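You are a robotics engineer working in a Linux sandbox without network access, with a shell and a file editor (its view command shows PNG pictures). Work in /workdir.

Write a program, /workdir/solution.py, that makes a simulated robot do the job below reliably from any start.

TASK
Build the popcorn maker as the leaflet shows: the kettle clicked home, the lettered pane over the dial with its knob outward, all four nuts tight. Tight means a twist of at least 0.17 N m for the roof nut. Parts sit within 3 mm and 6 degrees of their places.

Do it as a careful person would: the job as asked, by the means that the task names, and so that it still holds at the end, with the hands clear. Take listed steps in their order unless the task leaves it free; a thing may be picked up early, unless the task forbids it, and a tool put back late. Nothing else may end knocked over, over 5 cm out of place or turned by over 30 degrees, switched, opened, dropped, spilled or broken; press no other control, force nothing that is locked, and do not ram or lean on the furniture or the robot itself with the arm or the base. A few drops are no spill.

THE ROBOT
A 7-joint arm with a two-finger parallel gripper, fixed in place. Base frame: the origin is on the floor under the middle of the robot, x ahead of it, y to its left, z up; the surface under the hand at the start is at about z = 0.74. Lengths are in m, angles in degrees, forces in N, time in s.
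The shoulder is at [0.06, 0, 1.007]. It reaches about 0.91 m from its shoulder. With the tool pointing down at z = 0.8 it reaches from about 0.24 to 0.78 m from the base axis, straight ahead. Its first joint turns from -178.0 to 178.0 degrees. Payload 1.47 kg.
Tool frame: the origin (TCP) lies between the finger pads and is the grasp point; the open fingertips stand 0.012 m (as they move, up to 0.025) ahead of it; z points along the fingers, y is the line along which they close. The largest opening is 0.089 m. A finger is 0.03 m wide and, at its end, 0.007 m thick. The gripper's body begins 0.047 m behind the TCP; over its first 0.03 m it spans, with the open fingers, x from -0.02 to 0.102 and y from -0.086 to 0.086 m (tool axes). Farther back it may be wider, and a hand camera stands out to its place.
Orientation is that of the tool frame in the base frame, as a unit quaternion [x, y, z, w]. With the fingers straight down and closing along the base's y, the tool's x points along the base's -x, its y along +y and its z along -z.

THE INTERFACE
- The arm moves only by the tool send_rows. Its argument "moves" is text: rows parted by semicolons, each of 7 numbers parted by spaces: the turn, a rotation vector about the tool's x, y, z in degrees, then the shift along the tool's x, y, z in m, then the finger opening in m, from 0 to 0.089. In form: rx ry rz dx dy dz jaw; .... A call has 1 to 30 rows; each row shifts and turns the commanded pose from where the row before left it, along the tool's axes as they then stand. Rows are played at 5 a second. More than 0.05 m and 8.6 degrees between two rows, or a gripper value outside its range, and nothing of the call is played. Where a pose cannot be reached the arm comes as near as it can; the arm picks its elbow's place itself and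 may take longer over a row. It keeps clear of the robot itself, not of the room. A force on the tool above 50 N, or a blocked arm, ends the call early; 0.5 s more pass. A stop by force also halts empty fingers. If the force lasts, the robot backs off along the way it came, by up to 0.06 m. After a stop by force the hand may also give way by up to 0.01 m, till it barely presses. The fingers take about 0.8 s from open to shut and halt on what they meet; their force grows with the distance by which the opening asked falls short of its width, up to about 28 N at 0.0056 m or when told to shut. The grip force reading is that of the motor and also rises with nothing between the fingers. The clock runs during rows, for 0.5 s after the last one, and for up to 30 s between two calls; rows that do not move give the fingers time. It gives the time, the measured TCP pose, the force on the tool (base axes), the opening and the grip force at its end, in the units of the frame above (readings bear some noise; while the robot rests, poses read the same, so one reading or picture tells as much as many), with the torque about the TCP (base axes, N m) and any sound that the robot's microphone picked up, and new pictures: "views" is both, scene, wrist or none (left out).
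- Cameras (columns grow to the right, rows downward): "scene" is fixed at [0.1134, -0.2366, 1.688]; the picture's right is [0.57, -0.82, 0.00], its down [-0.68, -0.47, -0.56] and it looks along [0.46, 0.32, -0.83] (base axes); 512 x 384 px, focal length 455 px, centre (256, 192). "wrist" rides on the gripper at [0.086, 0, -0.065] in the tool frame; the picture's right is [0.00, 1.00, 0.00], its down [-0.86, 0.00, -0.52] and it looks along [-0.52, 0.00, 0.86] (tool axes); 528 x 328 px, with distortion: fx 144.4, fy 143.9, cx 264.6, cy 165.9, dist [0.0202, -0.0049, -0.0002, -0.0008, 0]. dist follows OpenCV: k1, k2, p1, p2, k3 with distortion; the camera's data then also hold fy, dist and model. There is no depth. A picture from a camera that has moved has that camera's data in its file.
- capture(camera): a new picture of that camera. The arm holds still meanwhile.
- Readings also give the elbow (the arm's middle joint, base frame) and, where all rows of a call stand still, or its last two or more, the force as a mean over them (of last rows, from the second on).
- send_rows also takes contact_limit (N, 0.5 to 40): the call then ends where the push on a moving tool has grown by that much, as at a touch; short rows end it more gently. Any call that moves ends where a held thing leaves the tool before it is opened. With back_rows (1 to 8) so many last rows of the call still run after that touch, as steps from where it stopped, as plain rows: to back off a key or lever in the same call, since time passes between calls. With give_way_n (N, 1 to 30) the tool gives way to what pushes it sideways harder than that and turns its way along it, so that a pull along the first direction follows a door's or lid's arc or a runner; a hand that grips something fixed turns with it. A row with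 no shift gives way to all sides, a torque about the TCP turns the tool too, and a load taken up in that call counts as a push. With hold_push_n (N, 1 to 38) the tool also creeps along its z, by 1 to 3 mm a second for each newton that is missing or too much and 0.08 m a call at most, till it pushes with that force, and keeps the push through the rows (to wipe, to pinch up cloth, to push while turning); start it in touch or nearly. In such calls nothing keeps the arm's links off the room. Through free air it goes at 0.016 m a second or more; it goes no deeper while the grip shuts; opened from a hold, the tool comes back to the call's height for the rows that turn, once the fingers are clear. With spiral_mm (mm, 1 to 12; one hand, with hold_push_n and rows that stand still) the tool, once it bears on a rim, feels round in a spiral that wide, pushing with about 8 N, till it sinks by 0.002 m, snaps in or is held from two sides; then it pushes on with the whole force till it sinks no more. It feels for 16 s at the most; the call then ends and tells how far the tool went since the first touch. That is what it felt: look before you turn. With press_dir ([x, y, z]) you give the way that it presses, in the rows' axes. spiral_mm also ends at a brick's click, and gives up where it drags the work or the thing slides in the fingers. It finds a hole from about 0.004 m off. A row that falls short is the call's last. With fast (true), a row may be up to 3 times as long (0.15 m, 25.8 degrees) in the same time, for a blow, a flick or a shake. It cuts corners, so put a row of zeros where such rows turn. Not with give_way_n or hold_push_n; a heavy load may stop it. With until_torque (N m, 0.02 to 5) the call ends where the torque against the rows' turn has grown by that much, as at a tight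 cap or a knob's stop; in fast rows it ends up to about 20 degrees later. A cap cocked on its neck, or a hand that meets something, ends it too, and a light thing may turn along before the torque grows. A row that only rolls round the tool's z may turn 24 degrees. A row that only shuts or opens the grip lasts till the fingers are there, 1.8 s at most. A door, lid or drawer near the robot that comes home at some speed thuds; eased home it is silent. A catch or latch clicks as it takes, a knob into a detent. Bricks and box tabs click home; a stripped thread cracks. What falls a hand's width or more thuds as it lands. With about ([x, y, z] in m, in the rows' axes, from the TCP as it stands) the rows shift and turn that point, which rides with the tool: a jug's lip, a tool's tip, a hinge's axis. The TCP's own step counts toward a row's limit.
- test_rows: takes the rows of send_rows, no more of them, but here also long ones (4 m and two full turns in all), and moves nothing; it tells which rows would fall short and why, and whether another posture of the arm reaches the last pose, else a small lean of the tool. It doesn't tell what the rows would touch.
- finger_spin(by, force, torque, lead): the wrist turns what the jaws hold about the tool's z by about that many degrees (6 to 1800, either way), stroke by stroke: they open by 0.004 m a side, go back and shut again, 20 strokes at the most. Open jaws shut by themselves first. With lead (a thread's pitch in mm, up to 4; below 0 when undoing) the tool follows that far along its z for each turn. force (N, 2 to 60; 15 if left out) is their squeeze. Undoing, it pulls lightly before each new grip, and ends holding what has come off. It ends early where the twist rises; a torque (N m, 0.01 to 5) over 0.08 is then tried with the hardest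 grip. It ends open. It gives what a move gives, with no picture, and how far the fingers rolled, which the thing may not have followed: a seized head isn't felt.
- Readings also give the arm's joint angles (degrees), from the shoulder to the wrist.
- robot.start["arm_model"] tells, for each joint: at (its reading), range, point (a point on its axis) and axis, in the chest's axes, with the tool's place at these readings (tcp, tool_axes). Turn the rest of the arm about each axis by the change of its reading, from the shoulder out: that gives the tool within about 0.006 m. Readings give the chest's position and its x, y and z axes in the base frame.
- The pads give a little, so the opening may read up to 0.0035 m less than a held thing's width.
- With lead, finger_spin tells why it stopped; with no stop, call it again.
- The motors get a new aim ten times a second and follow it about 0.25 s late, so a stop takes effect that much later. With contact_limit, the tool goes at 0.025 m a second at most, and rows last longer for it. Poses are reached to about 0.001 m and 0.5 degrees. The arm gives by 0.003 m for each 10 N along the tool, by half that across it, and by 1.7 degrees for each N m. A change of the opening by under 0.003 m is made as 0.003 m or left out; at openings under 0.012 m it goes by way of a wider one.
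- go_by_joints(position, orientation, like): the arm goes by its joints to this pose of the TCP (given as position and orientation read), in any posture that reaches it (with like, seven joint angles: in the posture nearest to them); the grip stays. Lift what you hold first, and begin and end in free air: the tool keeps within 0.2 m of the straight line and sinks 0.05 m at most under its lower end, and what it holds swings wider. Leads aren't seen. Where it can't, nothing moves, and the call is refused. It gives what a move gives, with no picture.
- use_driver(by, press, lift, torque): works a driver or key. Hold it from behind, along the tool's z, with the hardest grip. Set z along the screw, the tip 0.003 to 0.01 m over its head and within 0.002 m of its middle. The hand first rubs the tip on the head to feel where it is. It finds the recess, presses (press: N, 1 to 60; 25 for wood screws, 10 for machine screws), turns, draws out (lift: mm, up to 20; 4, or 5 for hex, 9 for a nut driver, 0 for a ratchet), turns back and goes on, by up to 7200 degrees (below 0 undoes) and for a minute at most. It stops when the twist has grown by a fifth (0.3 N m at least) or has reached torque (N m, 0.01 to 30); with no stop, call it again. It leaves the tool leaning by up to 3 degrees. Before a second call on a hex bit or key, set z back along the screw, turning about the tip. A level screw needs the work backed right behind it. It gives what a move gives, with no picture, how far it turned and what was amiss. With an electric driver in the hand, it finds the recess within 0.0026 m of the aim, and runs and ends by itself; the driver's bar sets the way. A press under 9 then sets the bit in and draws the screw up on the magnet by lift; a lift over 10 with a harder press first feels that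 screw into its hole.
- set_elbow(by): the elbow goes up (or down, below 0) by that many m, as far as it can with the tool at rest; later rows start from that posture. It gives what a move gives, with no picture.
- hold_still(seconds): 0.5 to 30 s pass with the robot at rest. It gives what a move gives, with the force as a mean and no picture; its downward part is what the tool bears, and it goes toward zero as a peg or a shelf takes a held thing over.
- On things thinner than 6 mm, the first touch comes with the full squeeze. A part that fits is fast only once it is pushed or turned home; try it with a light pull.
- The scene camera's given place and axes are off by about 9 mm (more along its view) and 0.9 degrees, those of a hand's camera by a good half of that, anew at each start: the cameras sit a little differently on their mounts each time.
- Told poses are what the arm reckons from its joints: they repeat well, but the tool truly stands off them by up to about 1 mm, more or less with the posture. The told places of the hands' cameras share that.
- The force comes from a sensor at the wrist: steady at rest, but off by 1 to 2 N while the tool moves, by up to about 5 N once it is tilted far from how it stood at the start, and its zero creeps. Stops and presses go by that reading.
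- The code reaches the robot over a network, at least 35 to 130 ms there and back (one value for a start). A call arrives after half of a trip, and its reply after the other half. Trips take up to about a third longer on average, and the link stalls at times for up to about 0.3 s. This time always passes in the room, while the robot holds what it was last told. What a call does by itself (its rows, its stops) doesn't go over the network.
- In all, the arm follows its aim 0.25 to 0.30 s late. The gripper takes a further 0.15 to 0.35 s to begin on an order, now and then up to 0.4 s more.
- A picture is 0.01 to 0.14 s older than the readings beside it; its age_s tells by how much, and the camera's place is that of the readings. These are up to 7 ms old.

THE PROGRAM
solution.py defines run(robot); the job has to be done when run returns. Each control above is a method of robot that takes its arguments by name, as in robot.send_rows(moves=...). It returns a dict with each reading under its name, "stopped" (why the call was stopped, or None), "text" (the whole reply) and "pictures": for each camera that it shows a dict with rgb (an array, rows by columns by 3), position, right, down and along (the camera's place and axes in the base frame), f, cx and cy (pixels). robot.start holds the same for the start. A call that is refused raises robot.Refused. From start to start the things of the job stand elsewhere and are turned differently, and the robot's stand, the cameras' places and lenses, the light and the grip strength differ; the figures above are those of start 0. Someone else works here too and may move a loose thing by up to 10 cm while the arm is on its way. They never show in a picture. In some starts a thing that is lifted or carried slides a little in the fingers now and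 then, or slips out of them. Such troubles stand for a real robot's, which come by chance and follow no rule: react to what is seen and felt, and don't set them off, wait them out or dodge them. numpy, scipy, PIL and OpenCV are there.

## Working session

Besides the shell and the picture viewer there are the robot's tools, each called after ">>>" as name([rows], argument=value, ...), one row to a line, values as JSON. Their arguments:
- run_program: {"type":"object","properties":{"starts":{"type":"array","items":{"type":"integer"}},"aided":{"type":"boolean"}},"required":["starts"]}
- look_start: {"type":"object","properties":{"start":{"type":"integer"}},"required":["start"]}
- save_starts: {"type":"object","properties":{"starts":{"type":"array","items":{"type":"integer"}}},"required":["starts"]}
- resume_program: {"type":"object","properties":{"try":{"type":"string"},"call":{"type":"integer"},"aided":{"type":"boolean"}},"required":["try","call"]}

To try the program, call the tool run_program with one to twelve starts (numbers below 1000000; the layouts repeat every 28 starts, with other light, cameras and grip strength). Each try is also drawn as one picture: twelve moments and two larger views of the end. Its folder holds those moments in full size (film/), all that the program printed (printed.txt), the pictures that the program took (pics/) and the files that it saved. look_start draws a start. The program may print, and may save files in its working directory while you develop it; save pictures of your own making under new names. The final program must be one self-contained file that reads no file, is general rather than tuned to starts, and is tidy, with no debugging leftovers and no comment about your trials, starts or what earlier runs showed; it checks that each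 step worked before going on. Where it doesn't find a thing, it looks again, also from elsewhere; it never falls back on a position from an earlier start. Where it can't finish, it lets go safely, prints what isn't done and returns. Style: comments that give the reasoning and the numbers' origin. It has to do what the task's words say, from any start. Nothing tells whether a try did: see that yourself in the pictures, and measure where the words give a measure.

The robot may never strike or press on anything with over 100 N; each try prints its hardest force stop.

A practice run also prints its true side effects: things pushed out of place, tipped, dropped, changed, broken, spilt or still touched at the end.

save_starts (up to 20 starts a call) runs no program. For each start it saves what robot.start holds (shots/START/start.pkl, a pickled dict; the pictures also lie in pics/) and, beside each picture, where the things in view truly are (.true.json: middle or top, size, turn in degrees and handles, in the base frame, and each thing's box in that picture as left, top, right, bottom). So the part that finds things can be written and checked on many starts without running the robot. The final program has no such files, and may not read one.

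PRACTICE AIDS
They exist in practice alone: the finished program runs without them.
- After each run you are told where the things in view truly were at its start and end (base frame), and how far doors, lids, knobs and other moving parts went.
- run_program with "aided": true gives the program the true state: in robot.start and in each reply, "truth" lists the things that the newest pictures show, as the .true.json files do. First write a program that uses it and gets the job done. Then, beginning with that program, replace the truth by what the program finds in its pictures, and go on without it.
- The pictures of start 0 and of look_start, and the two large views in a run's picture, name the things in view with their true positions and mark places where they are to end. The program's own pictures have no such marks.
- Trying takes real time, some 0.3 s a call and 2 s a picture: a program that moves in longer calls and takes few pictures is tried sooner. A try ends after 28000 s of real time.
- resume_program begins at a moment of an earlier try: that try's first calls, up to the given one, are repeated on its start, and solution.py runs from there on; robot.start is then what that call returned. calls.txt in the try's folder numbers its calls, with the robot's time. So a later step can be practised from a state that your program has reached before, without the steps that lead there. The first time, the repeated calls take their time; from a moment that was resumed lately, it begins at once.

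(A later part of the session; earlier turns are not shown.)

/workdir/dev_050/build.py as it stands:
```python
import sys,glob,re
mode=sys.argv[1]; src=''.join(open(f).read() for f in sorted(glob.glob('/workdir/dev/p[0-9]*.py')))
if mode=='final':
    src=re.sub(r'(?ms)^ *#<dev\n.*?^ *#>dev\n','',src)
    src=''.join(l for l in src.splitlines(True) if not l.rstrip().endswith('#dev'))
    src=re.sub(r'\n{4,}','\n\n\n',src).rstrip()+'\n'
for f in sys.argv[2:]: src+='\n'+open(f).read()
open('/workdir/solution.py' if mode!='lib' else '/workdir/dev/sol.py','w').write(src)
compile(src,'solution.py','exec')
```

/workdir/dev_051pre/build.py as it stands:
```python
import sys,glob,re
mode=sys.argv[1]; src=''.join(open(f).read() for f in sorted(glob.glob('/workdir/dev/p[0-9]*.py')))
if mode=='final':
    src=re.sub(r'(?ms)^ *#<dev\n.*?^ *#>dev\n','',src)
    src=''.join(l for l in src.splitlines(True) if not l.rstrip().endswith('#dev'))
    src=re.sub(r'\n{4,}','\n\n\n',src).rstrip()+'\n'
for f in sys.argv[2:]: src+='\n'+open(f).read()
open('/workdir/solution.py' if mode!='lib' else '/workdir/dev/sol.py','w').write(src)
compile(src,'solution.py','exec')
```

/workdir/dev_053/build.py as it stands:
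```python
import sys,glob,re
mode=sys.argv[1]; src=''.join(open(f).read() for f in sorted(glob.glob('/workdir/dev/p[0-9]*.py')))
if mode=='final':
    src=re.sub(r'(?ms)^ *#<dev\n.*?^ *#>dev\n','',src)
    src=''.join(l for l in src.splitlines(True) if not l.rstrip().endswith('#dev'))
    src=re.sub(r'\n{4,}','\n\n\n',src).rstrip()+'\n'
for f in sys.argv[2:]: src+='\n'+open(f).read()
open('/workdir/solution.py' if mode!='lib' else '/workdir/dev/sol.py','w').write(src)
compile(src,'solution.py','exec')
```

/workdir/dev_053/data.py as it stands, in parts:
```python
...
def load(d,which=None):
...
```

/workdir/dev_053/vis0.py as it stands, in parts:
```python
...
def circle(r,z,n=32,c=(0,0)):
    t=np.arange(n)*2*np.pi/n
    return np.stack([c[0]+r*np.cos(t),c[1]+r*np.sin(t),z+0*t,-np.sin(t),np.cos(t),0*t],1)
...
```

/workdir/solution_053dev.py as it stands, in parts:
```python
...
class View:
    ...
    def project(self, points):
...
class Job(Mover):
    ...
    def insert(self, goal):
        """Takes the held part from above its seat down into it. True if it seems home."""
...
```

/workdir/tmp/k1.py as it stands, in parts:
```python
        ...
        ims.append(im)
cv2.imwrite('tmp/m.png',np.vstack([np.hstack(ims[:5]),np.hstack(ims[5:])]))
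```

```bash
cd /workdir && cat dev/p4_parts.py
```

```text
# ---------------------------------------------------------------------------- the parts
# Each part's frame has its origin under its middle, and z up; the base's is on its deck.

TABLE, MAT = 0.740, 0.748
DECK = 0.050        # the deck's height over the mat
ROD = 0.065         # the rods stand this far from the base's middle along both of its axes
ROD_TOP = 0.133     # over the deck
POST_TOP = 0.120


def base_outline(eye):
    return np.vstack([square(0.0823, 0, 16, 1, 0.008),
                      fourfold(shifted(square(0.0102, 0, 3, -1, 0.002), ROD, ROD))])


def catcher_outline(eye):
    return np.vstack([square(0.0502, 0.024, 10, 1, 0.008), ring(0.0201, 0.003, 24)])


def kettle_outline(eye):
    """A steel pot on a narrower black foot."""
    if eye[2] > 0.055:
        return np.vstack([ring(0.0279, 0.048, 32), ring(0.0248, 0.048, 24),
                          cylinder(0.028, 0.008, 0.048, eye, 16)])
    return np.vstack([cylinder(0.028, 0.008, 0.048, eye, 32, 6),
                      ring(0.028, 0.008, 24) if eye[2] < 0 else
                      cylinder(0.020, 0, 0.008, eye, 20)[:10]])


def lid_outline(eye):
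    return np.vstack([ring(0.029, 0.010, 32), cylinder(0.0078, 0.012, 0.023, eye, 16, 2)])


def stirrer_outline(eye):
    edges = [cylinder(0.007, 0.006, 0.032, eye, 12, 5)]
    if eye[2] > 0.040:
        edges += [ring(0.0068, 0.032, 12), ring(0.003, 0.032, 10, -1)]
    side = 0.001 * np.sign(eye[1])
    for end in (-1, 1):
        edges += [line((0.009 * end, y, z), (0.022 * end, y, z), 4)
                  for y, z in ((-side, 0.008), (side, 0.001))]
    return np.vstack(edges)


def nut_outline(eye):
    """A knurled head on a narrower collar."""
    edges = [cylinder(0.0124, 0.0035, 0.018, eye, 24, 5)]
    if eye[2] > 0.030:
        edges += [ring(0.0124, 0.018, 16), ring(0.003, 0.018, 12, -1)]
    elif eye[2] < -0.010:
        edges += [ring(0.0124, 0.0035, 12), ring(0.003, 0, 8, -1),
                  cylinder(0.009, 0, 0.0035, eye, 16, 1)]
    else:
        edges.append(cylinder(0.009, 0, 0.003, eye, 12, 2))
    return np.vstack(edges)


def post_end(z):
    half, slot, floor = 0.010, 0.0019, 0.0061
    return np.vstack([ring(0.0032, z, 12, -1),
                      fourfold(line((half, -half + 0.001, z), (half, -slot - 0.001, z), 3),
                               line((half, slot + 0.001, z), (half, half - 0.001, z), 3),
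                               line((half, -slot, z), (floor, -slot, z), 1),
                               line((floor, -slot, z), (floor, slot, z), 1),
                               line((floor, slot, z), (half, slot, z), 1))])


def post_outline(eye):
    edges = [post_end(0.124)] if eye[2] > 0.124 else []
    if eye[2] < 0 or np.abs(eye[:2]).max() <= 0.010 and not edges:
        edges.append(post_end(0) * (1, 1, 1, 1, 1, 1, -1))
    for quarter in QUARTERS:
        x, y, _ = quarter.inverse()(eye)
        if x > 0.010:
            edges.append(placed(line((0.01, -0.009, 0), (0.01, 0.009, 0), 6), quarter))
        if (x > 0.010) != (y > 0.010):
            edges.append(placed(line((0.01, 0.01, 0), (0.01, 0.01, 0.124), 14), quarter))
    return np.vstack(edges)


def roof_outline(eye):
    return np.vstack([square(0.0818, 0.0055, 12, 0, 0.008), square(0.0421, 0.0055, 10, 1, 0.003),
                      fourfold(shifted(ring(0.0034, 0.0055, 8), ROD, ROD))])


def band(low, high, eye):
    """The outline of a pane's coloured band; the pane lies in its frame's x-z plane."""
    side = 1.0 if eye[1] > 0 else -1.0
    near, far, end = 0.0019 * side, -0.0019 * side, 0.0516
    edges = [line((-end, far, high), (end, far, high), 16),
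             line((-end, near, low if abs(eye[1]) > 0.008 else high),
                  (end, near, low if abs(eye[1]) > 0.008 else high), 16)]
    for x in (-end, end):
        edges.append(line((x, far, high), (x, near, high), 2))
        if abs(eye[1]) > 0.008:
            edges.append(line((x, near, low), (x, near, high), 4))
    return np.vstack(edges)


RED_BANDS = [(0.1025, 0.1157), (0.0033, 0.0165)]  # from and to what height, on a side pane
LETTERED_BAND = [(0.0853, 0.1163)]
KNOB = np.array([0, 0.0115, 0.040])  # the middle of the cap of the lettered pane's knob


def pane_outline(eye):
    return band(*RED_BANDS[0], eye)


def hatch_outline(eye):
    return band(*LETTERED_BAND[0], eye)


def sheet_outline(bands, eye):
    """All edges of a pane, however it lies: its own, and those of its bands."""
    face = Pose(R=turn(90 * X)) + 0.0015 * np.sign(eye[1]) * Y
    edges = [shifted(rectangle(0.0585, 0.0595, 0, 8, 8), 0, 0.0595)]
    edges += [shifted(rectangle(0.0516, (high - low) / 2, 0, 12, 3), 0, (low + high) / 2)
              for low, high in bands]
    return placed(np.vstack(edges), face)


def rack_outline(eye):
    return rectangle(0.065, 0.0072, 0.016, 20, 6)


def spread(low, high, step=0.005):
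    return np.linspace(low, high, int(np.ceil((high - low) / step)) + 1)


def tube(radius, low, high):
    count = max(1, int(radius / 0.0008))
    return np.vstack([ring(radius, z, count)[:, :3] for z in spread(low, high)])


def block(half_x, half_y, low, high, step=0.005):
    axes = spread(-half_x, half_x, step), spread(-half_y, half_y, step), spread(low, high, step)
    return np.stack(np.meshgrid(*axes), -1).reshape(-1, 3)


def around(points):
    return np.vstack([quarter(points) for quarter in QUARTERS])


class Grip:
    """A way to hold a part: the tool's pose in the part's frame, and the width it grips."""

    def __init__(self, spot, width, depth, yaw, lean, head_on=False):
        """The pads close on `spot`, with the fingertips `depth` beyond it.

        The hand comes to it from above or, `head_on`, along its fingers and less wide open.
        """
        axes = hand_axes(yaw, lean)
        self.pads = (tip_length(width) - depth) * Z  # that spot in the tool frame
        self.tool = Pose(spot - axes @ self.pads, axes)
        self.spot, self.width, self.head_on = np.array(spot), width, head_on
        self.opening = width + (0.009 if head_on else 0.016)
        self.exact = True  # whether the part stays as it is when the fingers shut


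ROUND, SQUARE, FLAT = range(0, 360, 15), range(0, 360, 90), (0, 180)
LEANS = (0, 12, 24, 36)


def grips_on(height, width, depth, yaws, leans=LEANS):
    return [Grip(height * Z, width, depth, yaw, lean) for yaw in yaws for lean in leans]


def grips_across(height, width, depth):
    """Grips for turning round a part that lies with its x axis level."""
    return (grips_on(height, width, depth, (90, 270), (-90, 90))
            + grips_on(height, width, depth - 0.004, (90, 270), (-115, -65, 65, 115)))


def snatching_grips(nut, ahead):
    """Grips from all sides on a nut however it lies, with the fingertips so far past its middle.

    At most it is 0.03 m across. The fingertips' lower corners stay just off the floor.
    """
    grips, foot = [], Pose(nut.middle()).at_height(nut.points()[:, 2].min())
    for yaw, lean in itertools.product(ROUND, (0, -20, 20, -35, 35, -50, 50)):
        height = max(0.006, 0.002 + 0.015 * np.sin(np.radians(abs(lean))))
        grip = Grip(height * Z + np.sign(lean) * ahead * level(yaw), 0.030, 0, yaw, lean)
        grip.tool = nut.pose.inverse() @ foot @ grip.tool
        grip.spot, grip.exact = nut.sort.middle, False
        grips.append(grip)
    return grips


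def righting_grip(y, z, width):
    """Fingers that lean 39 degrees to take a lying part, and 51 the other way to set it down.

    At more than 39 degrees the camera would touch the table.
    """
    return [Grip((0, y, z), width, 0, 270, 51)]


def knob_grip(yaw, lean, spin):
    """Fingers that lean 35 degrees to take the lettered pane by its knob as it lies, and 55
    the other way to stand it up. Their leading corners stay just off its face."""
    grip = Grip(KNOB - 0.009 * Z, 0.013, 0, yaw, lean)
    grip.tool, grip.spot = moved(grip.tool, np.array([0, 0, 0, 0, spin, 0]), Pose(KNOB)), KNOB
    return grip


class Sort:
    """What like parts share.

    outline(eye): their edges. body: points that fill them. grips: for fitting them;
    rough_grips: only for moving them about; righting: for standing up one that lies. yaws:
    turns that leave them the same in their place. symmetry: the period and step in which yaws
    are tried in pictures. tumbles: the tilts at which they also come to rest. stroke: how far
    they go down into their place. slide: the most that they can slide in the fingers and still
    be held. fringe: further points that the hand keeps clear of once they are built in.
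    """

    def __init__(self, name, outline, body, grips=(), rough_grips=(), righting=(), yaws=ROUND,
                 symmetry=(1, 1), tumbles=(), stroke=0.0, slide=0.02, fringe=np.zeros((0, 3))):
        self.name, self.outline, self.pieces, self.body = name, outline, body, np.vstack(body)
        self.grips, self.righting = grips, righting
        self.all_grips = [*grips, *rough_grips, *righting]
        self.yaws, self.symmetry, self.tumbles, self.stroke = yaws, symmetry, tumbles, stroke
        self.slide, self.fringe = slide, fringe
        low, high = self.body.min(0), self.body.max(0)
        self.middle, self.radius, self.height = (low + high) / 2, high[0], high[2]


BASE = Sort("base", base_outline,
            [block(0.082, 0.082, -DECK, 0, 0.012), tube(0.020, 0, 0.028),
             around(tube(0.002, 0, ROD_TOP) + (ROD, ROD, 0))],
            grips_on(0.016, 0.040, 0.008, SQUARE, (0, 12)), symmetry=(90, 3),
            fringe=block(0.005, 0.010, -0.036, -0.016) + (0.087, 0.046, 0))  # the dial
CATCHER = Sort("catcher", catcher_outline,
               [block(0.05, 0.05, 0, 0.003, 0.01), around(block(0.05, 0, 0, 0.024) + 0.0485 * Y)],
               [Grip(quarter((along, 0.0485, 0.016)), 0.003, 0.008, quarter.yaw + yaw, lean)
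                for quarter in QUARTERS for along in (-0.015, 0.015)
                for yaw in FLAT for lean in (0, 12)],
               yaws=SQUARE, symmetry=(90, 5), stroke=0.028)
STEEL = tube(0.022, 0.016, 0.040)  # points well inside the kettle's outline
KETTLE = Sort("kettle", kettle_outline, [tube(0.028, 0, 0.048), tube(0.025, 0.02, 0.048)],
              grips_on(0.036, 0.056, 0.008, ROUND, (0, 12)),
              grips_on(0.034, 0.056, 0.006, ROUND, (24, 36, 48))
              + grips_across(0.028, 0.056, 0.012), righting_grip(-0.010, 0.022, 0.056),
              tumbles=[90], stroke=0.010)
# Only upright fingers fit into the kettle with the stirrer.
STIRRER = Sort("stirrer", stirrer_outline, [tube(0.007, 0, 0.032), block(0.0225, 0.001, 0, 0.008)],
               grips_on(0.027, 0.014, 0.006, ROUND, [0]),
               grips_on(0.025, 0.014, 0.004, ROUND, (-12, 12, 24))
               + grips_across(0.027, 0.014, 0.005), righting_grip(0.0042, 0.017, 0.014),
               symmetry=(180, 15), tumbles=[90], stroke=0.026)
LID = Sort("lid", lid_outline,
           [tube(radius, 0.010, 0.010) for radius in (0.013, 0.018, 0.023, 0.029)]
           + [tube(0.024, 0, 0.005), tube(0.008, 0.010, 0.023)],
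           grips_on(0.018, 0.016, 0.0055, ROUND, [0]),
           grips_on(0.018, 0.016, 0.003, ROUND, [12]) + grips_on(0.018, 0.016, 0.0005, ROUND, [24]),
           stroke=0.008)
POST = Sort("post", post_outline, [block(0.01, 0.01, 0, 0.124, 0.007)],
            grips_on(0.112, 0.020, 0.010, SQUARE), grips_across(0.062, 0.020, 0.007),
            righting_grip(0.002, 0.098, 0.020),
            yaws=SQUARE, symmetry=(90, 10), tumbles=[90], stroke=ROD_TOP + 0.004)
RACK = Sort("rack", rack_outline, [block(0.065, 0.007, 0, 0.016, 0.007)], symmetry=(180, 4))
PANE_BODY = block(0.0585, 0, 0, 0.119, 0.007)
# Quarter turns of a pane in its own plane, each of which brings another edge to the top.
SPINS = [Pose(0.0595 * Z, turn(angle * Y)) @ Pose(-0.0595 * Z) for angle in SQUARE]
# A deep grip keeps a pane from turning; a hand that leans far has no room for it.
PANE_GRIPS = (grips_on(0.100, 0.003, 0.014, FLAT, (0, 12, 24))
              + grips_on(0.109, 0.003, 0.010, FLAT, (36, 48)))
# For a pane that has fallen: on an edge, or on a corner, by which it can be turned.
EDGE_GRIPS = [Grip((along, 0, 0.119), 0.003, 0.020, yaw, lean)
              for along in (0, -0.03, 0.03) for lean in (0, -25, 25) for yaw in FLAT]
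CORNER_GRIPS = [Grip((0.0585 * end, 0, 0.119), 0.003, 0.034, 90 + 90 * end * way, 45 * way)
                for end in (-1, 1) for way in (-1, 1)]
# For one that leans on something: by an end that juts out, or from the side and low down,
# where there is room for a finger behind it.
END_GRIPS = [Grip((along, 0, 0.119), 0.003, 0.020, yaw, 0)
             for along in (-0.05, 0.05, -0.065, 0.065) for yaw in FLAT]
SIDE_GRIPS = [Grip((along, 0, 0.119), 0.003, depth, yaw, lean, head_on=True)
              for along in spread(-0.04, 0.04, 0.02) for depth in (0.020, 0.010)
              for yaw in FLAT for lean in (-60, -45, 45, 60)]
KNOB_GRIPS = [knob_grip(*way, spin) for way in ((270, 55), (90, -55)) for spin in ROUND]
PANE = Sort("side pane", pane_outline, [PANE_BODY], PANE_GRIPS, yaws=FLAT, stroke=ROD_TOP,
            slide=0.034)
HATCH = Sort("lettered pane", hatch_outline, [PANE_BODY], PANE_GRIPS, yaws=[0], stroke=ROD_TOP,
             slide=0.034)
ROOF = Sort("roof", roof_outline,
            [block(0.082, 0.082, 0, 0.0055, 0.01), tube(0.016, 0.017, 0.017),
             tube(0.010, 0.02, 0.038)],
            grips_on(0.031, 0.020, 0.007, ROUND, [0])
            + grips_on(0.031, 0.020, 0.005, ROUND, (12, 24)),
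            yaws=SQUARE, symmetry=(90, 3), stroke=0.013,
            # A hand that comes from above cannot get under the eaves.
            fringe=around(block(0.082, 0, -POST_TOP, 0, 0.01) + 0.082 * Y))
# A nut on its head is first tipped by 75 degrees; from there it falls onto its side.
TIPPING_GRIP = Grip(0.0102 * Z, 0.025, 0, 270, 155)
NUT = Sort("nut", nut_outline, [tube(0.0125, 0.0035, 0.018), tube(0.009, 0, 0.0035)],
           grips_on(0.012, 0.025, 0.006, ROUND, [0]) + grips_on(0.012, 0.025, 0.003, ROUND, [0]),
           grips_on(0.012, 0.025, 0.003, ROUND, (-20, 20))
           + grips_on(0.014, 0.025, 0.004, ROUND, (-35, 35))
           + grips_across(0.011, 0.025, 0.008) + [TIPPING_GRIP],
           righting_grip(-0.0013, 0.0133, 0.025), tumbles=(44, 90, 180), stroke=0.008)

# The pegs that hold the posts and the stirrer ready, from the middle of the mat.
PEGS = np.vstack([tube(0.0025, 0, 0.020) + (-0.0995, 0.175 + 0.070 * k, 0) for k in range(4)]
                 + [tube(0.0025, 0, 0.009) + (-0.095, -0.165, 0)])

SMALL = (NUT, STIRRER)  # both of brass, and alike from afar
PANES = (PANE, HATCH)
BANDS = {PANE: ("red", RED_BANDS), HATCH: ("cream", LETTERED_BAND)}


class Part:
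    def __init__(self, sort, pose):
        self.sort, self.pose, self.built = sort, pose, False
        self.certainty = 0.0  # that it is of this sort
        self.rack = None      # the rack in which it stands, if it is a pane and upright

    def points(self):
        return self.pose(self.sort.body)

    def middle(self):
        return self.pose(self.sort.middle)

    def astray(self):
        return self.sort in PANES and not (self.built or self.rack)
```

```bash
cd /workdir && cat > tmp/crop.py <<'EOF'
import sys; sys.path.insert(0,'dev')
import numpy as np, cv2
from data import *
def crop(views, point, half=40, zoom=5, edges=None):
    ims=[]
    for v in views:
        u=v.project([point])[0]
        M=np.array([[zoom,0,zoom*(half-u[0])],[0,zoom,zoom*(half-u[1])]])
        im=cv2.warpAffine(np.ascontiguousarray(v.rgb[...,::-1]).astype(np.uint8),M,(2*half*zoom,)*2,flags=cv2.INTER_CUBIC)
        if edges is not None:
            for p in v.project(edges(v)[:,:3])@M[:,:2].T+M[:,2]: cv2.circle(im,(int(p[0]*8),int(p[1]*8)),8,(0,255,0),-1,cv2.LINE_AA,3)
        cv2.putText(im,str(getattr(v,'number','')),(3,14),0,.5,(0,255,0),1)
        ims.append(im)
    return ims
def mont(ims,n=3,f='tmp/m.png'):
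    ims=list(ims)
    while len(ims)%n: ims.append(ims[0]*0)
    cv2.imwrite(f,np.vstack([np.hstack(ims[i:i+n]) for i in range(0,len(ims),n)]))
EOF
cat dev/data.py; python3 dev/build.py lib; python3 - <<'EOF'
import sys; sys.path.insert(0,'tmp')
from crop import *
vs=load('053_start268',[55,56,57,60,61,62,71,72,73])
print(type(vs))
mont(crop(vs,(0.776,-0.096,0.752)))
EOF
```

```text
import sys,glob,json,os; sys.path.insert(0,'/workdir/dev')
from sol import *
from sol import _DEV
_DEV['on']=False
def load(d,which=None):
    d=glob.glob(f'/workdir/runs/{d}*')[0] if not d.startswith('/') else d
    fs=[f for f in sorted(glob.glob(d+'/pics/*wrist.png'),key=lambda f:int(f.split('/')[-1].split('_')[0])) if not f.endswith('/000_wrist.png')]; meta=[json.loads(l) for l in open(d+'/pics.txt')]
    out=[]
    for k,(f,m) in enumerate(zip(fs,meta)):
        if which is not None and k+1 not in which: continue
        p=json.load(open(f[:-4]+'.json')); p['rgb']=cv2.imread(f)[...,::-1]
        v=View(p,np.array(m['tcp']),m['gap'],np.array(m['mount'])); v.number=m['n']; v.meta=m; out.append(v)
    return out
def truth(start):
    seen=[]
    for c in ['scene','wrist']:
        for t in json.load(open(f'/workdir/shots/{start%28}/pics/000_{c}.true.json'))['things']:
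            if not any(s['name']==t['name'] and s['centre']==t['centre'] for s in seen): seen.append(t)
    return seen
def true_base(start):
    t=[t for t in truth(start) if 'base' in t['name']][0]; p=upright([*t['centre'][:2],.798],t['yaw']-90); return p+-0.004*p.R[:,0]
def fix_mount(views,base):
    m=np.zeros(6)
    for n,re in((64,(10,8,6,4,3)),(None,(2,1.5,1.2))):
        E=placed(base_outline(None)[:n],base)
        x,q=fit_edges(lambda x,f:[(v.mount_at(m+x),E) for v in views],[.01,.01,.01,1,1,1],re); m=m+x
    for v in views: v.mount_at(m)
    return m,q
def montage(n=6,f='/workdir/tmp/a.png'):
    ims=_DEV.pop('ims'); n=min(n,len(ims))
    while len(ims)%n: ims.append(np.zeros_like(ims[0]))
    cv2.imwrite(f,np.vstack([np.hstack(ims[i:i+n]) for i in range(0,len(ims),n)]))
S17=[112,114,116,117,118,119,121,123,125,128,132,138]
<class 'list'>
```

```bash
cd /workdir && sed -n 1,260p dev/p5_find.py
```

```text
# ---------------------------------------------------------------------------- finding

CELL = 0.002  # about one pixel of a picture from the height of the survey


def smear(image, kernel):
    return cv2.filter2D(image.astype(np.float32), -1, kernel.astype(np.float32),
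                        borderType=cv2.BORDER_CONSTANT)


def flat_grid(low, high, step):
    xs, ys = (np.arange(a, b + step / 2, step) for a, b in zip(low[:2], high[:2]))
    return np.stack(np.meshgrid(xs, ys, [0.0], indexing="ij"), -1)[:, :, 0]


def beside(site, points):
    """How far points lie from the maker when it stands at `site`."""
    return np.abs(site.inverse()(points)[..., :2]).max(-1) - BASE.radius


class Survey:
    """Maps of the table from above. Pictures laid on a level agree only on what is at it."""

    def __init__(self, views, low=(0.24, -0.60), high=(0.92, 0.70)):
        self.views, self.field, self.layers = views, flat_grid(low, high, CELL), {}

    def layer(self, name, z):
        z = round(z / 0.004) * 0.004 if name == "edges" else z
        if (name, z) not in self.layers:
            total, count, points = 0, 0.05, self.field + z * Z
            for view in self.views:
                # Projecting every fourth cell is exact enough, and quicker.
                coarse = view.project(cv2.resize(points, None, fx=0.25, fy=0.25))
                pixels = cv2.resize(coarse, points.shape[1::-1])
                rgb = view.sample(pixels, how=cv2.INTER_LINEAR)
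                # A steep look is sharper, and less is hidden from it.
                slant = flat_distance(points, view.camera.p) / (view.camera.p[2] - z)
                weight = (view.shows(pixels) / (1 + slant ** 2)).astype(np.float32)
                total += weight * (grain(rgb) if name == "edges" else colour(rgb, name))
                count += weight
            self.layers[name, z] = total / count
        return self.layers[name, z]

    def share(self, name, z, inner, outer):
        """The share of a colour in a ring round each place."""
        radius = flat_distance(flat_grid((-outer, -outer), (outer, outer), CELL), np.zeros(3))
        kernel = (radius >= inner) & (radius <= outer)
        return smear(self.layer(name, z), kernel / kernel.sum())

    def bar(self, name, z, half):
        """The share of a colour in a rectangle round each place, turned as fits best."""
        grid = flat_grid((-half[0],) * 2, (half[0],) * 2, CELL)
        kernels = [(np.abs(grid @ turn(yaw * Z))[..., :2] <= half).all(-1)
                   for yaw in range(0, 180, 6)]
        return np.max([smear(self.layer(name, z), each / each.sum()) for each in kernels], 0)

    def match(self, edges):
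        """How well edges that run about level match when shifted to each place."""
        score, levels = 0, np.round(edges[:, 2] / 0.004)
        for step in np.unique(levels):
            x, y, _, dx, dy, _, _ = edges[levels == step].T
            cells = np.round(np.array([x, y]) / CELL).astype(int)
            size = np.abs(cells).max()
            kernel = np.zeros((2 * size + 1,) * 2, complex)
            np.add.at(kernel, tuple(cells + size), -(dx + 1j * dy) ** 2 / len(edges))
            seen = self.layer("edges", step * 0.004)
            score += smear(seen.real, kernel.real) + smear(seen.imag, kernel.imag)
        return score

    def best(self, edges, poses):
        return np.max([self.match(placed(edges, pose)) for pose in poses], 0)

    def brass_spots(self, z):
        """For each place, how much a small brass thing stands out there on a level."""
        return (self.share("brass", z + 0.014, 0, 0.008)
                - self.share("brass", z + 0.014, 0.026, 0.032))

    def score(self, sort):
        """For each place, a score up to 1 that a part of this sort is there."""
        def yaws(z, end, step):
            return [upright(z * Z, yaw) for yaw in range(0, end, step)]

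        def round_rim(radius, height, tilt):
            # On the mat, on the table, or tipped over one of the mat's edges.
            poses = [Pose(MAT * Z), Pose(TABLE * Z)]
            poses += [Pose((TABLE + 0.006) * Z, turn(tilt * level(way))) for way in SQUARE]
            rim = ring(radius, height, 64)
            rims = [placed(rim, pose + -(pose.R @ Z * height / 2) * (1, 1, 0)) for pose in poses]
            return (np.max([self.match(edges) for edges in rims], 0)
                    * (1 - self.share("red", MAT + height, 0, 0.03)))

        if sort is BASE:
            return (self.best(base_outline(Z), yaws(MAT + DECK, 90, 5))
                    * self.share("pale", MAT + DECK, 0.03, 0.07))
        if sort is ROOF:
            return (self.best(roof_outline(Z), yaws(MAT - 0.002, 90, 5))
                    * self.share("red", MAT + 0.004, 0.058, 0.078))
        if sort is CATCHER:
            return self.best(catcher_outline(Z), yaws(MAT, 90, 9) + yaws(TABLE, 90, 9))
        if sort is KETTLE:
            # On its side it shows no rim, only a patch of its size that hides the mat.
            patch = (self.share("mat", MAT + 0.034, 0.040, 0.050)
                     - 1.5 * self.share("mat", MAT + 0.034, 0, 0.022))
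            return np.maximum(round_rim(0.0265, 0.048, 16), 0.6 * patch)
        if sort is LID:
            return round_rim(0.029, 0.010, 11)
        if sort is POST:  # brass at the top and below it, but not above
            top, below, above = (self.share("brass", MAT + z, 0, 0.008) for z in (0.12, 0.09, 0.17))
            lying = self.bar("brass", MAT + 0.008, (0.064, 0.011))
            lying *= lying == ndimage.maximum_filter(lying, 25)  # only its middle
            return np.maximum(np.minimum(top, 1.3 * below) - 0.3 * above, lying)
        if sort in SMALL:
            return self.brass_spots(TABLE)
        return self.best(rack_outline(Z), yaws(MAT, 180, 6))

    def candidates(self, sort, count, taken=(), roof=None, leaflet=()):
        """The likeliest places for a part, away from one another and from parts `taken`."""
        score, places = self.score(sort), []
        if len(leaflet):  # its drawings look like all sorts of things
            low, high = leaflet.min(0) - 0.5 * sort.radius * X, leaflet.max(0) + X
            score[((self.field > low) & (self.field < high))[..., :2].all(-1)] = -1
        if roof:  # a nut may have fallen onto its flat brim, which is 0.04 m wide
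            inward = -beside(roof, self.field)
            score = np.where(inward > 0, self.brass_spots(roof.p[2]) * (inward < 0.04), score)
        for part in taken:
            low, high = part.sort.body.min(0)[:2], part.sort.body.max(0)[:2]
            local = part.pose.inverse()(self.field + part.middle()[2] * Z)[..., :2]
            score[((local > low) & (local < high)).all(-1)
                  & (flat_distance(self.field, part.middle()) < 1.5 * part.sort.radius)] = -1
        for _ in range(count):
            cell = np.unravel_index(np.argmax(score), score.shape)
            places.append(self.field[cell])
            log('   cand', sort.name, self.field[cell][:2], round(float(score[cell]), 2))  #dev
            near = flat_distance(self.field, self.field[cell]) < np.clip(sort.radius, 0.022, 0.04)
            score[near] = -1
        return places


class Floor:
    """What things rest on: the table, the mat on it, and in the end the maker's roof."""

    HALF = np.array([0.140, 0.430])  # half the mat's size
    roof = None                      # the pose of the roof's upper face, once it is on

    def __init__(self, survey):
        # The mat lies square to the table, and the table about square to the robot. Its rim has
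        # its colour on the inside only; paper may have that colour too, but not that shape.
        margin = self.HALF + 0.012
        out = (np.abs(flat_grid(-margin, margin, CELL)[..., :2]) - self.HALF).max(-1)
        score = smear(survey.layer("mat", MAT), -np.sign(out) * (out > -0.012))
        middle = survey.field[np.unravel_index(score.argmax(), score.shape)] + MAT * Z
        edges = rectangle(*self.HALF, 0, 30, 30)
        self.pose, _ = fit_pose(survey.views, lambda eye: edges, Pose(middle),
                                (0.01, 0.02, 0, 0, 0, 1), reaches=(8, 6, 4, 3, 2))

    def beyond(self, points):
        """How far points lie outside the mat; below 0 on it."""
        return (np.abs(self.pose.inverse()(points)[..., :2]) - self.HALF).max(-1)

    def leeway(self, points):
        """The shift that keeps points in from the table's ends, where a wall may stand."""
        ys = self.pose.inverse()(points)[:, 1]
        limit = self.HALF[1] + 0.18  # the table is 0.2 m longer than the mat at each end
        return (min(0, limit - ys.max()) + max(0, -limit - ys.min())) * Y

    def outward(self, point):
        """The heading in which the mat's nearest edge faces."""
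        local = self.pose.inverse()(point)[:2]
        axis = np.argmax(np.abs(local) - self.HALF)
        return heading_of(self.pose.R[:, axis] * local[axis])

    def height(self, points, margin=0.0):
        return np.where(self.beyond(points) < margin, MAT, TABLE)

    def rest(self, sort, place, axes):
        """A part turned to these axes, its middle over `place`, lowered until it touches."""
        pose = Pose(place - axes @ sort.middle, axes)
        points = pose(sort.body)
        on_roof = self.roof and beside(self.roof, place) < 0
        under = self.roof.p[2] if on_roof else self.height(points)
        return pose + (under - points[:, 2]).max() * Z

    def astride(self, sort, place):
        """Whether a part there may tip: its middle is not well over the mat, yet its foot is."""
        return -0.004 < self.beyond(place) < sort.radius + 0.004


def stances(sort, place, floor):
    """The ways in which a part may be turned where it rests."""
    period, step = sort.symmetry
    standing = [turn(yaw * Z) for yaw in range(0, period, step)]
    ways = list(standing)
    for tilt in sort.tumbles:
        yaws = range(0, 180, 4) if sort is POST else ROUND if tilt < 180 else [0]
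        ways += [turn(yaw * Z) @ turn(tilt * X) for yaw in yaws]
    if floor.astride(sort, place) and sort.radius < 0.04:
        hinge = level(floor.outward(place) + 90)
        ways += [turn(tilt * hinge) @ axes for tilt in (8, 13, 18) for axes in standing]
    return ways


def resemblance(views, sort, pose):
    """From 0 to 1. Glints hide the shape of small or lying brass, so its colour counts too."""
    edges = likeness(views, sort.outline, pose)[0]
    if sort is NUT and pose.tilt > 150:  # only the collar tells it from an upright one
        edges = min(edges, 0.15 + likeness(views, lambda eye: ring(0.009, 0, 24), pose)[0])
    if sort is KETTLE and pose.tilt > 60:
        # Its flanks are faint, and the edges of the mat and of the base mimic its ends.
        foreign = sum(colour_at(views, pose(STEEL), name) for name in ("mat", "red"))
        return 1.5 * edges * (1 - foreign) ** 2
    if sort in SMALL or sort is POST and pose.tilt > 60:
        return (edges + overlap(views, sort.pieces, pose, "brass")) / 2
    return edges


def by_score(result):
    """Sorts tuples that begin with a score, best first."""
    return -result[0]


def recognise(views, sorts, place, floor, span=0.008):
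    """The part, within `span` of a place, that best matches the pictures, and how well."""
    shifts = flat_grid((-span, -span), (span, span), 0.002).reshape(-1, 3)
    guesses, results = {}, []
    for sort in sorts:
        for axes in stances(sort, place, floor):
            scores = likeness(views, sort.outline, floor.rest(sort, place, axes), shifts)
            pose = floor.rest(sort, place + shifts[scores.argmax()], axes)
            guesses.setdefault((sort, round(pose.tilt)), []).append(
                (resemblance(views, sort, pose), sort, pose))
    # Refine the best few, but no more than two of a kind, so that each stance gets its chance.
    guesses = [guess for kind in guesses.values() for guess in sorted(kind, key=by_score)[:2]]
    for _, sort, pose in sorted(guesses, key=by_score)[:6]:
        steady = abs(wrap(pose.tilt, 90)) < 1
        sigma = (0.002, 0.002, 0, 0, 0, 5) if steady else (0.002, 0.002, 0.002, 4, 4, 5)
        pose, _ = fit_pose(views, sort.outline, pose, sigma, about=Pose(pose(sort.middle)))
        # A free tilt always fits a little better, so it has to earn its place.
        results.append((resemblance(views, sort, pose) - (0 if steady else 0.02), Part(sort, pose)))
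    log('   rec', [(p.sort.name[:3], round(float(s), 2), round(p.pose.tilt), round(p.pose.yaw)) for s, p in results])  #dev
    return min(results, key=by_score)


def colour_at(views, points, name):
    """The share of a colour at some points, over the pictures that show them."""
    total, count = 0, 1e-6
    for view in views:
        pixels = view.project(points)
        total += (colour(view.sample(pixels), name) * view.shows(pixels)).sum()
        count += view.shows(pixels).sum()
    return total / count


def facing(views, pose, point, least):
    """The pictures taken from in front of a face whose normal is the x axis of `pose`."""
    return [view for view in views if unit(view.camera.p - pose(point)) @ pose.R[:, 0] > least]


def toward_dial(views, base):
    """The base's pose with its x axis toward the dial, which has a pale label on the red."""
    label = line((0.082, -0.05, -0.028), (0.082, 0.03, -0.028), 12)[:, :3]
```

View /workdir/tmp/m.png

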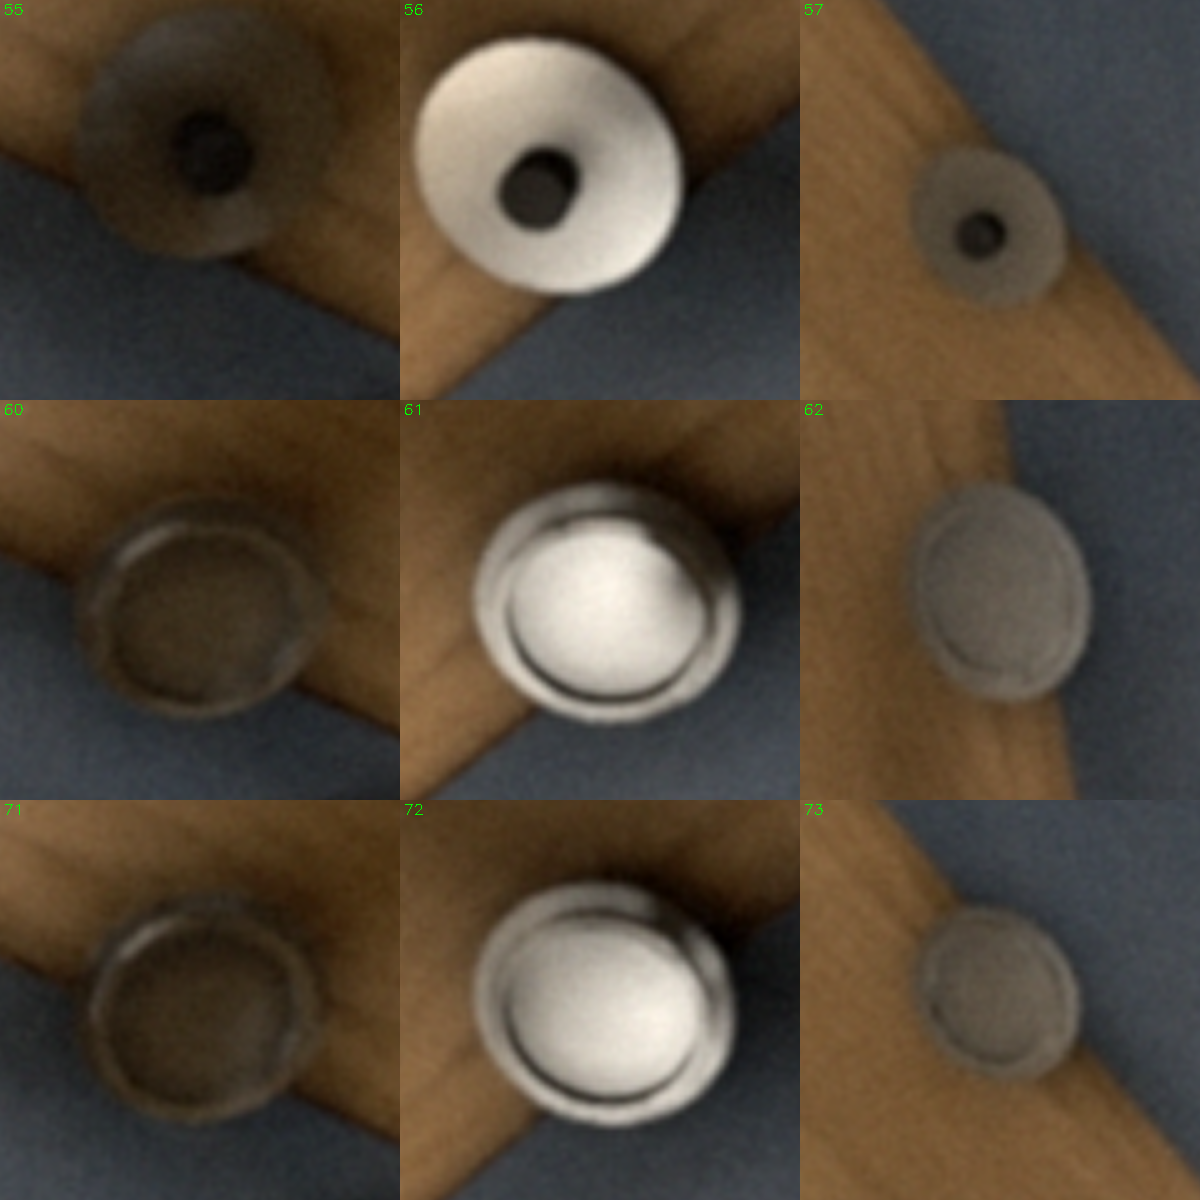

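```bash
cd /workdir && cat dev/p3_vision.py | sed -n 1,257p; cat tmp/m1.py
```

```text
# ---------------------------------------------------------------------------- pictures

def colour(rgb, name):
    """How surely pixels have a colour, by the logs of red over green and blue over green.

    These measure about 0.3 and -1.2 on brass, 1.3 and -0.4 on red paint, -0.05 and 0 on the
    mat, 0.3 and -0.5 on wood, and 0.1 and -0.25 on the pale deck and on paper. Light and
    camera shift them by up to 0.07; shade hardly does.
    """
    logs = np.log(rgb.clip(0) + 4)
    red, blue = logs[..., 0] - logs[..., 1], logs[..., 2] - logs[..., 1]

    def over(value, limit, blur=0.1):
        return np.clip(0.5 + (value - limit) / blur, 0, 1)

    if name == "brass":
        # Wood in deep shade is as yellow as bright brass, but dark brass is yellower still.
        return over(-blue, np.interp(rgb[..., 1], (50, 150), (1.2, 0.72)), 0.2) * over(-red, -0.9)
    if name == "red":
        return over(red, 0.75, 0.3)
    if name == "mat":
        return over(blue - red, -0.15)
    # Wood seen through a pane has the hue of the lettered band's cream, but is duller.
    warm, bright, blur = (0.22, 4.95, 0.6) if name == "cream" else (0.1, 4.4, 0.3)
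    return over(red - blue, warm) * over(blue - red, -0.58) * over(logs[..., 1], bright, blur)


def grain(rgb):
    """Edges as complex numbers: twice the angle across the edge, and a strength up to 1."""
    logs = np.log(rgb.clip(0) + 16)
    slope = cv2.Sobel(logs, -1, 0, 1, scale=1 / 8) + 1j * cv2.Sobel(logs, -1, 1, 0, scale=1 / 8)
    # The wood's own grain changes the logs by up to 0.04 a pixel.
    return (slope ** 2).mean(2) / ((np.abs(slope) ** 2).mean(2) + 0.06 ** 2)


class View:
    """One picture of the hand camera, with its place corrected by the mount's error."""

    def __init__(self, picture, tcp, gap, mount):
        self.rgb = picture["rgb"].astype(np.float32)
        self.focal = np.array([picture["f"], picture["fy"]])
        self.centre = np.array([picture["cx"], picture["cy"]])
        self.distortion = np.array(picture["dist"], float)
        u, _, vt = np.linalg.svd(np.transpose([picture[k] for k in ("right", "down", "along")]))
        # The camera's axes are told more finely than the tool's, so take those from the
        # picture; the place comes from the arm, so that eye and hand share one frame.
        self.tool = Pose(tcp, u @ vt @ CAMERA.R.T)
        self.told = self.tool @ CAMERA
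        self.gap = gap
        self.mount_at(mount)
        self.mask_hand()
        slopes = grain(self.rgb)
        self.grain = np.stack([slopes.real, slopes.imag], -1).astype(np.float32)

    def mount_at(self, mount):
        self.camera = self.told @ Pose(mount[:3], turn(mount[3:]))
        return self

    def mask_hand(self):
        """Marks in `free` the pixels that the hand itself does not cover."""
        self.free = np.zeros(self.rgb.shape[:2], np.uint8)
        self.free[3:-3, 3:-3] = 1
        boxes = hand_boxes(self.gap)
        for box in (boxes[0], *boxes[6:]):
            self.hide(self.tool(corners(box + [[-0.0015], [0.0015]])))
        self.free[285:] = 0  # from this row on there is only the gripper's body

    def hide(self, points, mask=None):
        hull = cv2.convexHull(np.round(self.project(points)).astype(np.int32))
        cv2.fillConvexPoly(self.free if mask is None else mask, hull, 0)

    def project(self, points):
        seen = (np.asarray(points, float) - self.camera.p) @ self.camera.R
        depth = np.maximum(seen[..., 2], 1e-3)
        x, y = seen[..., 0] / depth, seen[..., 1] / depth
        k1, k2, p1, p2, _ = self.distortion
        r = np.minimum(x * x + y * y, 5.0)  # the lens model holds only within the picture
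        k = 1 + k1 * r + k2 * r * r
        x, y = np.clip(x, -9, 9), np.clip(y, -9, 9)
        bent = [x * k + 2 * p1 * x * y + p2 * (r + 2 * x * x),
                y * k + 2 * p2 * x * y + p1 * (r + 2 * y * y)]
        return self.centre + self.focal * np.stack(bent, -1)

    def sample(self, pixels, image=None, how=cv2.INTER_CUBIC):
        pixels = np.atleast_2d(pixels).astype(np.float32)
        grid = pixels if pixels.ndim == 3 else pixels[None]
        values = cv2.remap(self.rgb if image is None else image, grid, None, how)
        return values if pixels.ndim == 3 else values[0]

    def shows(self, pixels):
        return self.sample(pixels, self.free, cv2.INTER_NEAREST) > 0


# An edge is an array of samples: place (3), direction (3), and a sign. Seen with the edge
# running ahead, the sign is 1 if its left is the brighter side, -1 if its right is, else 0.

def line(a, b, count, sign=0):
    a, b = np.array(a, float), np.array(b, float)
    along = (np.arange(count)[:, None] + 0.5) / count
    return np.hstack([a + along * (b - a), np.tile([*unit(b - a), sign], (count, 1))])


def ring(radius, z, count, sign=0, span=(0.0, 360.0)):
    t = np.radians(span[0] + (np.arange(count) + 0.5) / count * (span[1] - span[0]))
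    c, s, one = np.cos(t), np.sin(t), np.ones(count)
    return np.stack([radius * c, radius * s, z * one, -s, c, 0 * one, sign * one], 1)


def placed(edges, pose):
    return np.hstack([pose(edges[:, :3]), edges[:, 3:6] @ pose.R.T, edges[:, 6:]])


QUARTERS = [upright((0, 0, 0), yaw) for yaw in (0, 90, 180, 270)]


def fourfold(*edges):
    return np.vstack([placed(np.vstack(edges), quarter) for quarter in QUARTERS])


def square(half, z, count, sign=0, corner=0.0):
    return fourfold(line((half, corner - half, z), (half, half - corner, z), count, sign))


def rectangle(a, b, z, count_a, count_b):
    return np.vstack([line((-a, y, z), (a, y, z), count_a) for y in (-b, b)]
                     + [line((x, -b, z), (x, b, z), count_b) for x in (-a, a)])


def shifted(edges, x, y):
    return edges + (x, y, 0, 0, 0, 0, 0)


def cylinder(radius, low, high, eye, count, flank=3):
    """The outline of an upright cylinder as seen from `eye`."""
    toward, away = heading_of(eye), np.hypot(*eye[:2])
    if away < 1.3 * radius:
        return ring(radius, high if eye[2] > low else low, count)
    half = np.degrees(np.arccos(radius / away))
    near, far = (toward - half, toward + half), (toward + half, toward + 360 - half)
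    return np.vstack([ring(radius, low, count // 2, 0, near if eye[2] > low else far),
                      ring(radius, high, count // 2, 0, near if eye[2] < high else far)]
                     + [line(radius * level(way) + low * Z, radius * level(way) + high * Z, flank)
                        for way in near])


def in_picture(view, edges):
    """The samples' pixels, and the unit normals there that point to the edge's left."""
    pixels = view.project(edges[:, :3])
    ahead = view.project(edges[:, :3] + 1e-4 * edges[:, 3:6]) - pixels
    ahead /= np.linalg.norm(ahead, axis=1, keepdims=True) + 1e-12
    return pixels, np.stack([ahead[:, 1], -ahead[:, 0]], 1)


def find_edges(view, edges, reach):
    """For each sample, the best colour step within `reach` pixels across it, and its weight."""
    pixels, normals = in_picture(view, edges)
    offsets = np.arange(-reach - 1, reach + 1.01, 0.25)
    profile = view.sample(pixels[:, None] + offsets[None, :, None] * normals[:, None])
    change, offsets = profile[:, 4:] - profile[:, :-4], offsets[2:-2]
    slope = np.linalg.norm(change, axis=2)
    peaks = np.zeros(slope.shape, bool)
    peaks[:, 2:-2] = (slope[:, 2:-2] >= slope[:, 1:-3]) & (slope[:, 2:-2] > slope[:, 3:-1])
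    peaks &= change.sum(2) * edges[:, 6:] >= 0
    best = np.argmax(peaks * np.sqrt(slope) * np.exp(-0.5 * (offsets / reach) ** 2), 1)
    best, each = np.clip(best, 2, len(offsets) - 3), np.arange(len(edges))
    before, top, after = (slope[each, best + k] for k in (-2, 0, 2))
    vertex = 0.25 * np.clip((before - after) / np.minimum(before - 2 * top + after, -1e-6), -2, 2)
    found = pixels + (offsets[best] + vertex)[:, None] * normals
    # Grain alone gives steps of about 3 grey levels a pixel; 15 is a clear edge.
    weight = np.clip((top - 3) / 12, 0, 1) * peaks.any(1)
    shown = view.shows(pixels)
    return found, normals, weight * shown, shown


def fit_edges(model, sigma, reaches):
    """Fits parameters, 0 at first and likely within `sigma`, so that edges match pictures.

    model(x, fresh) gives [(view, edges)]; it may pick other samples only when `fresh`.
    Returns x and the share of the visible samples that lie on an edge.
    """
    sigma = np.asarray(sigma, float)
    free = np.flatnonzero(sigma)
    x = np.zeros(len(sigma))
    for reach in reaches:
        matches = [find_edges(view, edges, reach) for view, edges in model(x, True)]
        weight, shown = (np.concatenate([match[k] for match in matches]) for k in (2, 3))

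        def misses(x):
            return np.concatenate([((view.project(edges[:, :3]) - match[0]) * match[1]).sum(1)
                                   for (view, edges), match in zip(model(x, False), matches)])

        miss = misses(x)
        slopes = np.stack([(misses(x + 1e-3 * sigma * np.eye(len(x))[k]) - miss) * 1e3
                           for k in free], 1)
        step = np.zeros(len(free))
        for _ in range(6):
            # Samples far off count for little; the others are good to about 0.4 pixels.
            w = weight / (1 + ((miss + slopes @ step) / (0.3 * reach)) ** 2) ** 2 / 0.4 ** 2
            step = -np.linalg.solve(slopes.T @ (slopes * w[:, None]) + np.eye(len(free)),
                                    slopes.T @ (w * miss) + x[free] / sigma[free])
        x[free] += step * sigma[free]
    agree = (np.abs(misses(x)) < 0.7) & (weight > 0.2)
    return x, agree.sum() / max(shown.sum(), 0.3 * len(shown))


def likeness(views, outline, pose, shifts=((0, 0, 0),)):
    """The mean strength of the pictures' edges along an outline, for each shift of its pose."""
    total = count = 0
    for view in views:
        edges = placed(outline(pose.inverse()(view.camera.p)), pose)
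        across = (in_picture(view, edges)[1] @ (1j, 1)) ** 2
        pixels = view.project(edges[:, :3] + np.array(shifts)[:, None])
        seen, shown = view.sample(pixels, view.grain, cv2.INTER_LINEAR), view.shows(pixels)
        total += ((seen[..., 0] * across.real + seen[..., 1] * across.imag) * shown).mean(1)
        count += shown.mean(1)
    return total / np.maximum(count, 0.4 * len(views))


def overlap(views, pieces, pose, name):
    """How well the shadow of some convex pieces covers a patch of one colour, from 0 to 1."""
    both = either = 1e-6
    for view in views:
        hulls = [view.project(pose(piece)) for piece in pieces]
        low, high = np.vstack(hulls).min(0), np.vstack(hulls).max(0)
        cell = (high - low).max() / 32
        corner = (low + high) / 2 - 24 * cell
        shadow = np.zeros((48, 48), np.uint8)
        for hull in hulls:
            points = np.round((hull - corner) / cell * 16).astype(np.int32)
            cv2.fillConvexPoly(shadow, cv2.convexHull(points), 1, shift=4)
        pixels = corner + cell * np.dstack(np.meshgrid(np.arange(48), np.arange(48)))
        patch, shown = colour(view.sample(pixels), name), view.shows(pixels)
        both += (patch * shadow)[shown].sum()
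        either += np.maximum(patch, shadow)[shown].sum()
    return both / either


def moved(pose, x, about):
    """The pose shifted by x[:3] and turned by x[3:6] in the frame `about`."""
    return about @ Pose(x[:3], turn(x[3:6])) @ about.inverse() @ pose


def fit_pose(views, outline, pose, sigma, reaches=(3, 2, 1.5, 1.2), about=None):
    """Refines a thing's pose. outline(eye) gives its edges as seen from there, in its frame."""
    about = about or Pose(pose.p)
    samples = []

    def model(x, fresh):
        now = moved(pose, x, about)
        if fresh:
            samples[:] = [outline(now.inverse()(view.camera.p)) for view in views]
        return [(view, placed(edges, now)) for view, edges in zip(views, samples)]

    x, quality = fit_edges(model, sigma, reaches)
    return moved(pose, x, about), quality


import sys; sys.path.insert(0,'/workdir/dev')
from data import *
import sol,pickle,glob,time,types
L=[]; sol.log=lambda *a:L.append(a)
def mock(run,k):
    d=pickle.load(open(glob.glob(f'/workdir/runs/{run}/ck_{k:02d}_*')[0],'rb'))
    s=Job.__new__(Job); s.arm=None; s.held=None; s.misses=[]; s.floor=Floor.__new__(Floor); s.floor.pose=Pose(*d['floor']); s.pegs=s.floor.pose(PEGS); s.leaflet=d['leaflet'][d['leaflet'][:,0]>.7]
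    s.parts=[Part(sol._SORTS[n],Pose(*p)) for n,p,_,_ in d['parts']]
    for part,(_,_,b,r) in zip(s.parts,d['parts']):
        part.built=b
        if r is not None: part.rack=s.parts[r]
    s.base=s.parts[0]
    class Done(Exception): pass
    def mk(n):
        def f(*a): raise Done(n)
        f.__name__=n; return f
    for n in('pick','scoop','alight'): setattr(s,n,mk(n))
    s.Done=Done; return s
def trial(s,name,pane,pose):
    pane.pose=pose; pane.rack=None; t0=time.time(); L.clear()
    try: r=(s.retrieve(pane) if pane.sort in PANES else s.shift(pane,s.base.pose))
    except s.Done as e: r=str(e)
    print(name,r,f'{time.time()-t0:.1f}s',[l[1:] for l in L if l[0] in('retrieve','shove','plan')])
def centred(c,R): return Pose(c,R)@Pose(-PANE.middle)
if __name__=='__main__':
  for k in (10,11):
    s=mock(sys.argv[1],k); B=s.base.pose.p; loose=[p for p in s.parts if p.sort in PANES and not p.built]; pane=max(loose,key=lambda p:p.pose.p[0]); rack=pane.rack
    print(s.base.pose,[ (p.sort.name[:3],p.pose.p[:2]) for p in s.parts if not p.built and p.sort in(NUT,*PANES)])
    y=B[1]-.082
    trial(s,'flat square',pane,centred((B[0]+.01,y-.075,MAT+.0015),turn(90*X)))
    trial(s,'flat 30',pane,centred((B[0]+.02,y-.086,MAT+.0015),turn(30*Z)@turn(90*X)))
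    trial(s,'lean 27',pane,centred((B[0]+.03,y-.048,MAT+.028),turn(-63*X)))
    trial(s,'lean 27 side',pane,centred((B[0]+.03,y-.048,MAT+.028),turn(-63*X)@turn(90*Y)))
    trial(s,'lean 60',pane,centred((B[0],y-.025,MAT+.052),turn(-30*X)))
    trial(s,'on racks',pane,centred((rack.pose.p[0]+(-.0 if k==8 else .065),rack.pose.p[1]+.03,MAT+.0175),turn(90*Z)@turn(90*X)))
    trial(s,'parked turned',pane,rack.pose@COCKED@SPINS[1])
    trial(s,'overhang',pane,centred((s.floor.pose.p[0]-.11,y-.02-.1,MAT+.0015),turn(90*X)))
    trial(s,'table',pane,centred((s.floor.pose.p[0]-.23,y-.1,TABLE+.0015),turn(20*Z)@turn(90*X)))
    for yy in (-.15,-.17,-.19):
      for o in (.003,.007): trial(s,f'tipped {yy} {o}',pane,s.floor.pose@Pose((.14,yy,0),turn(np.degrees(np.arcsin(.008/(.0595+o)))*Y))@centred((o,0,.0015),turn(90*Z)@turn(90*X)))
    trial(s,'035',pane,Pose((.6518,-.1886,.7506),turn(-23.2*Z)@turn(84.3*X)))
    for i in range(8):
        r=np.random.default_rng(i); a=r.uniform(0,90); h=.059*(abs(np.cos(np.radians(a)))+abs(np.sin(np.radians(a))))
        trial(s,f'rand {a:.0f}',pane,centred((r.uniform(.6,.7),r.uniform(-.315+h,y-h-.005),MAT+.0015),turn(a*Z)@turn(90*X)))
```

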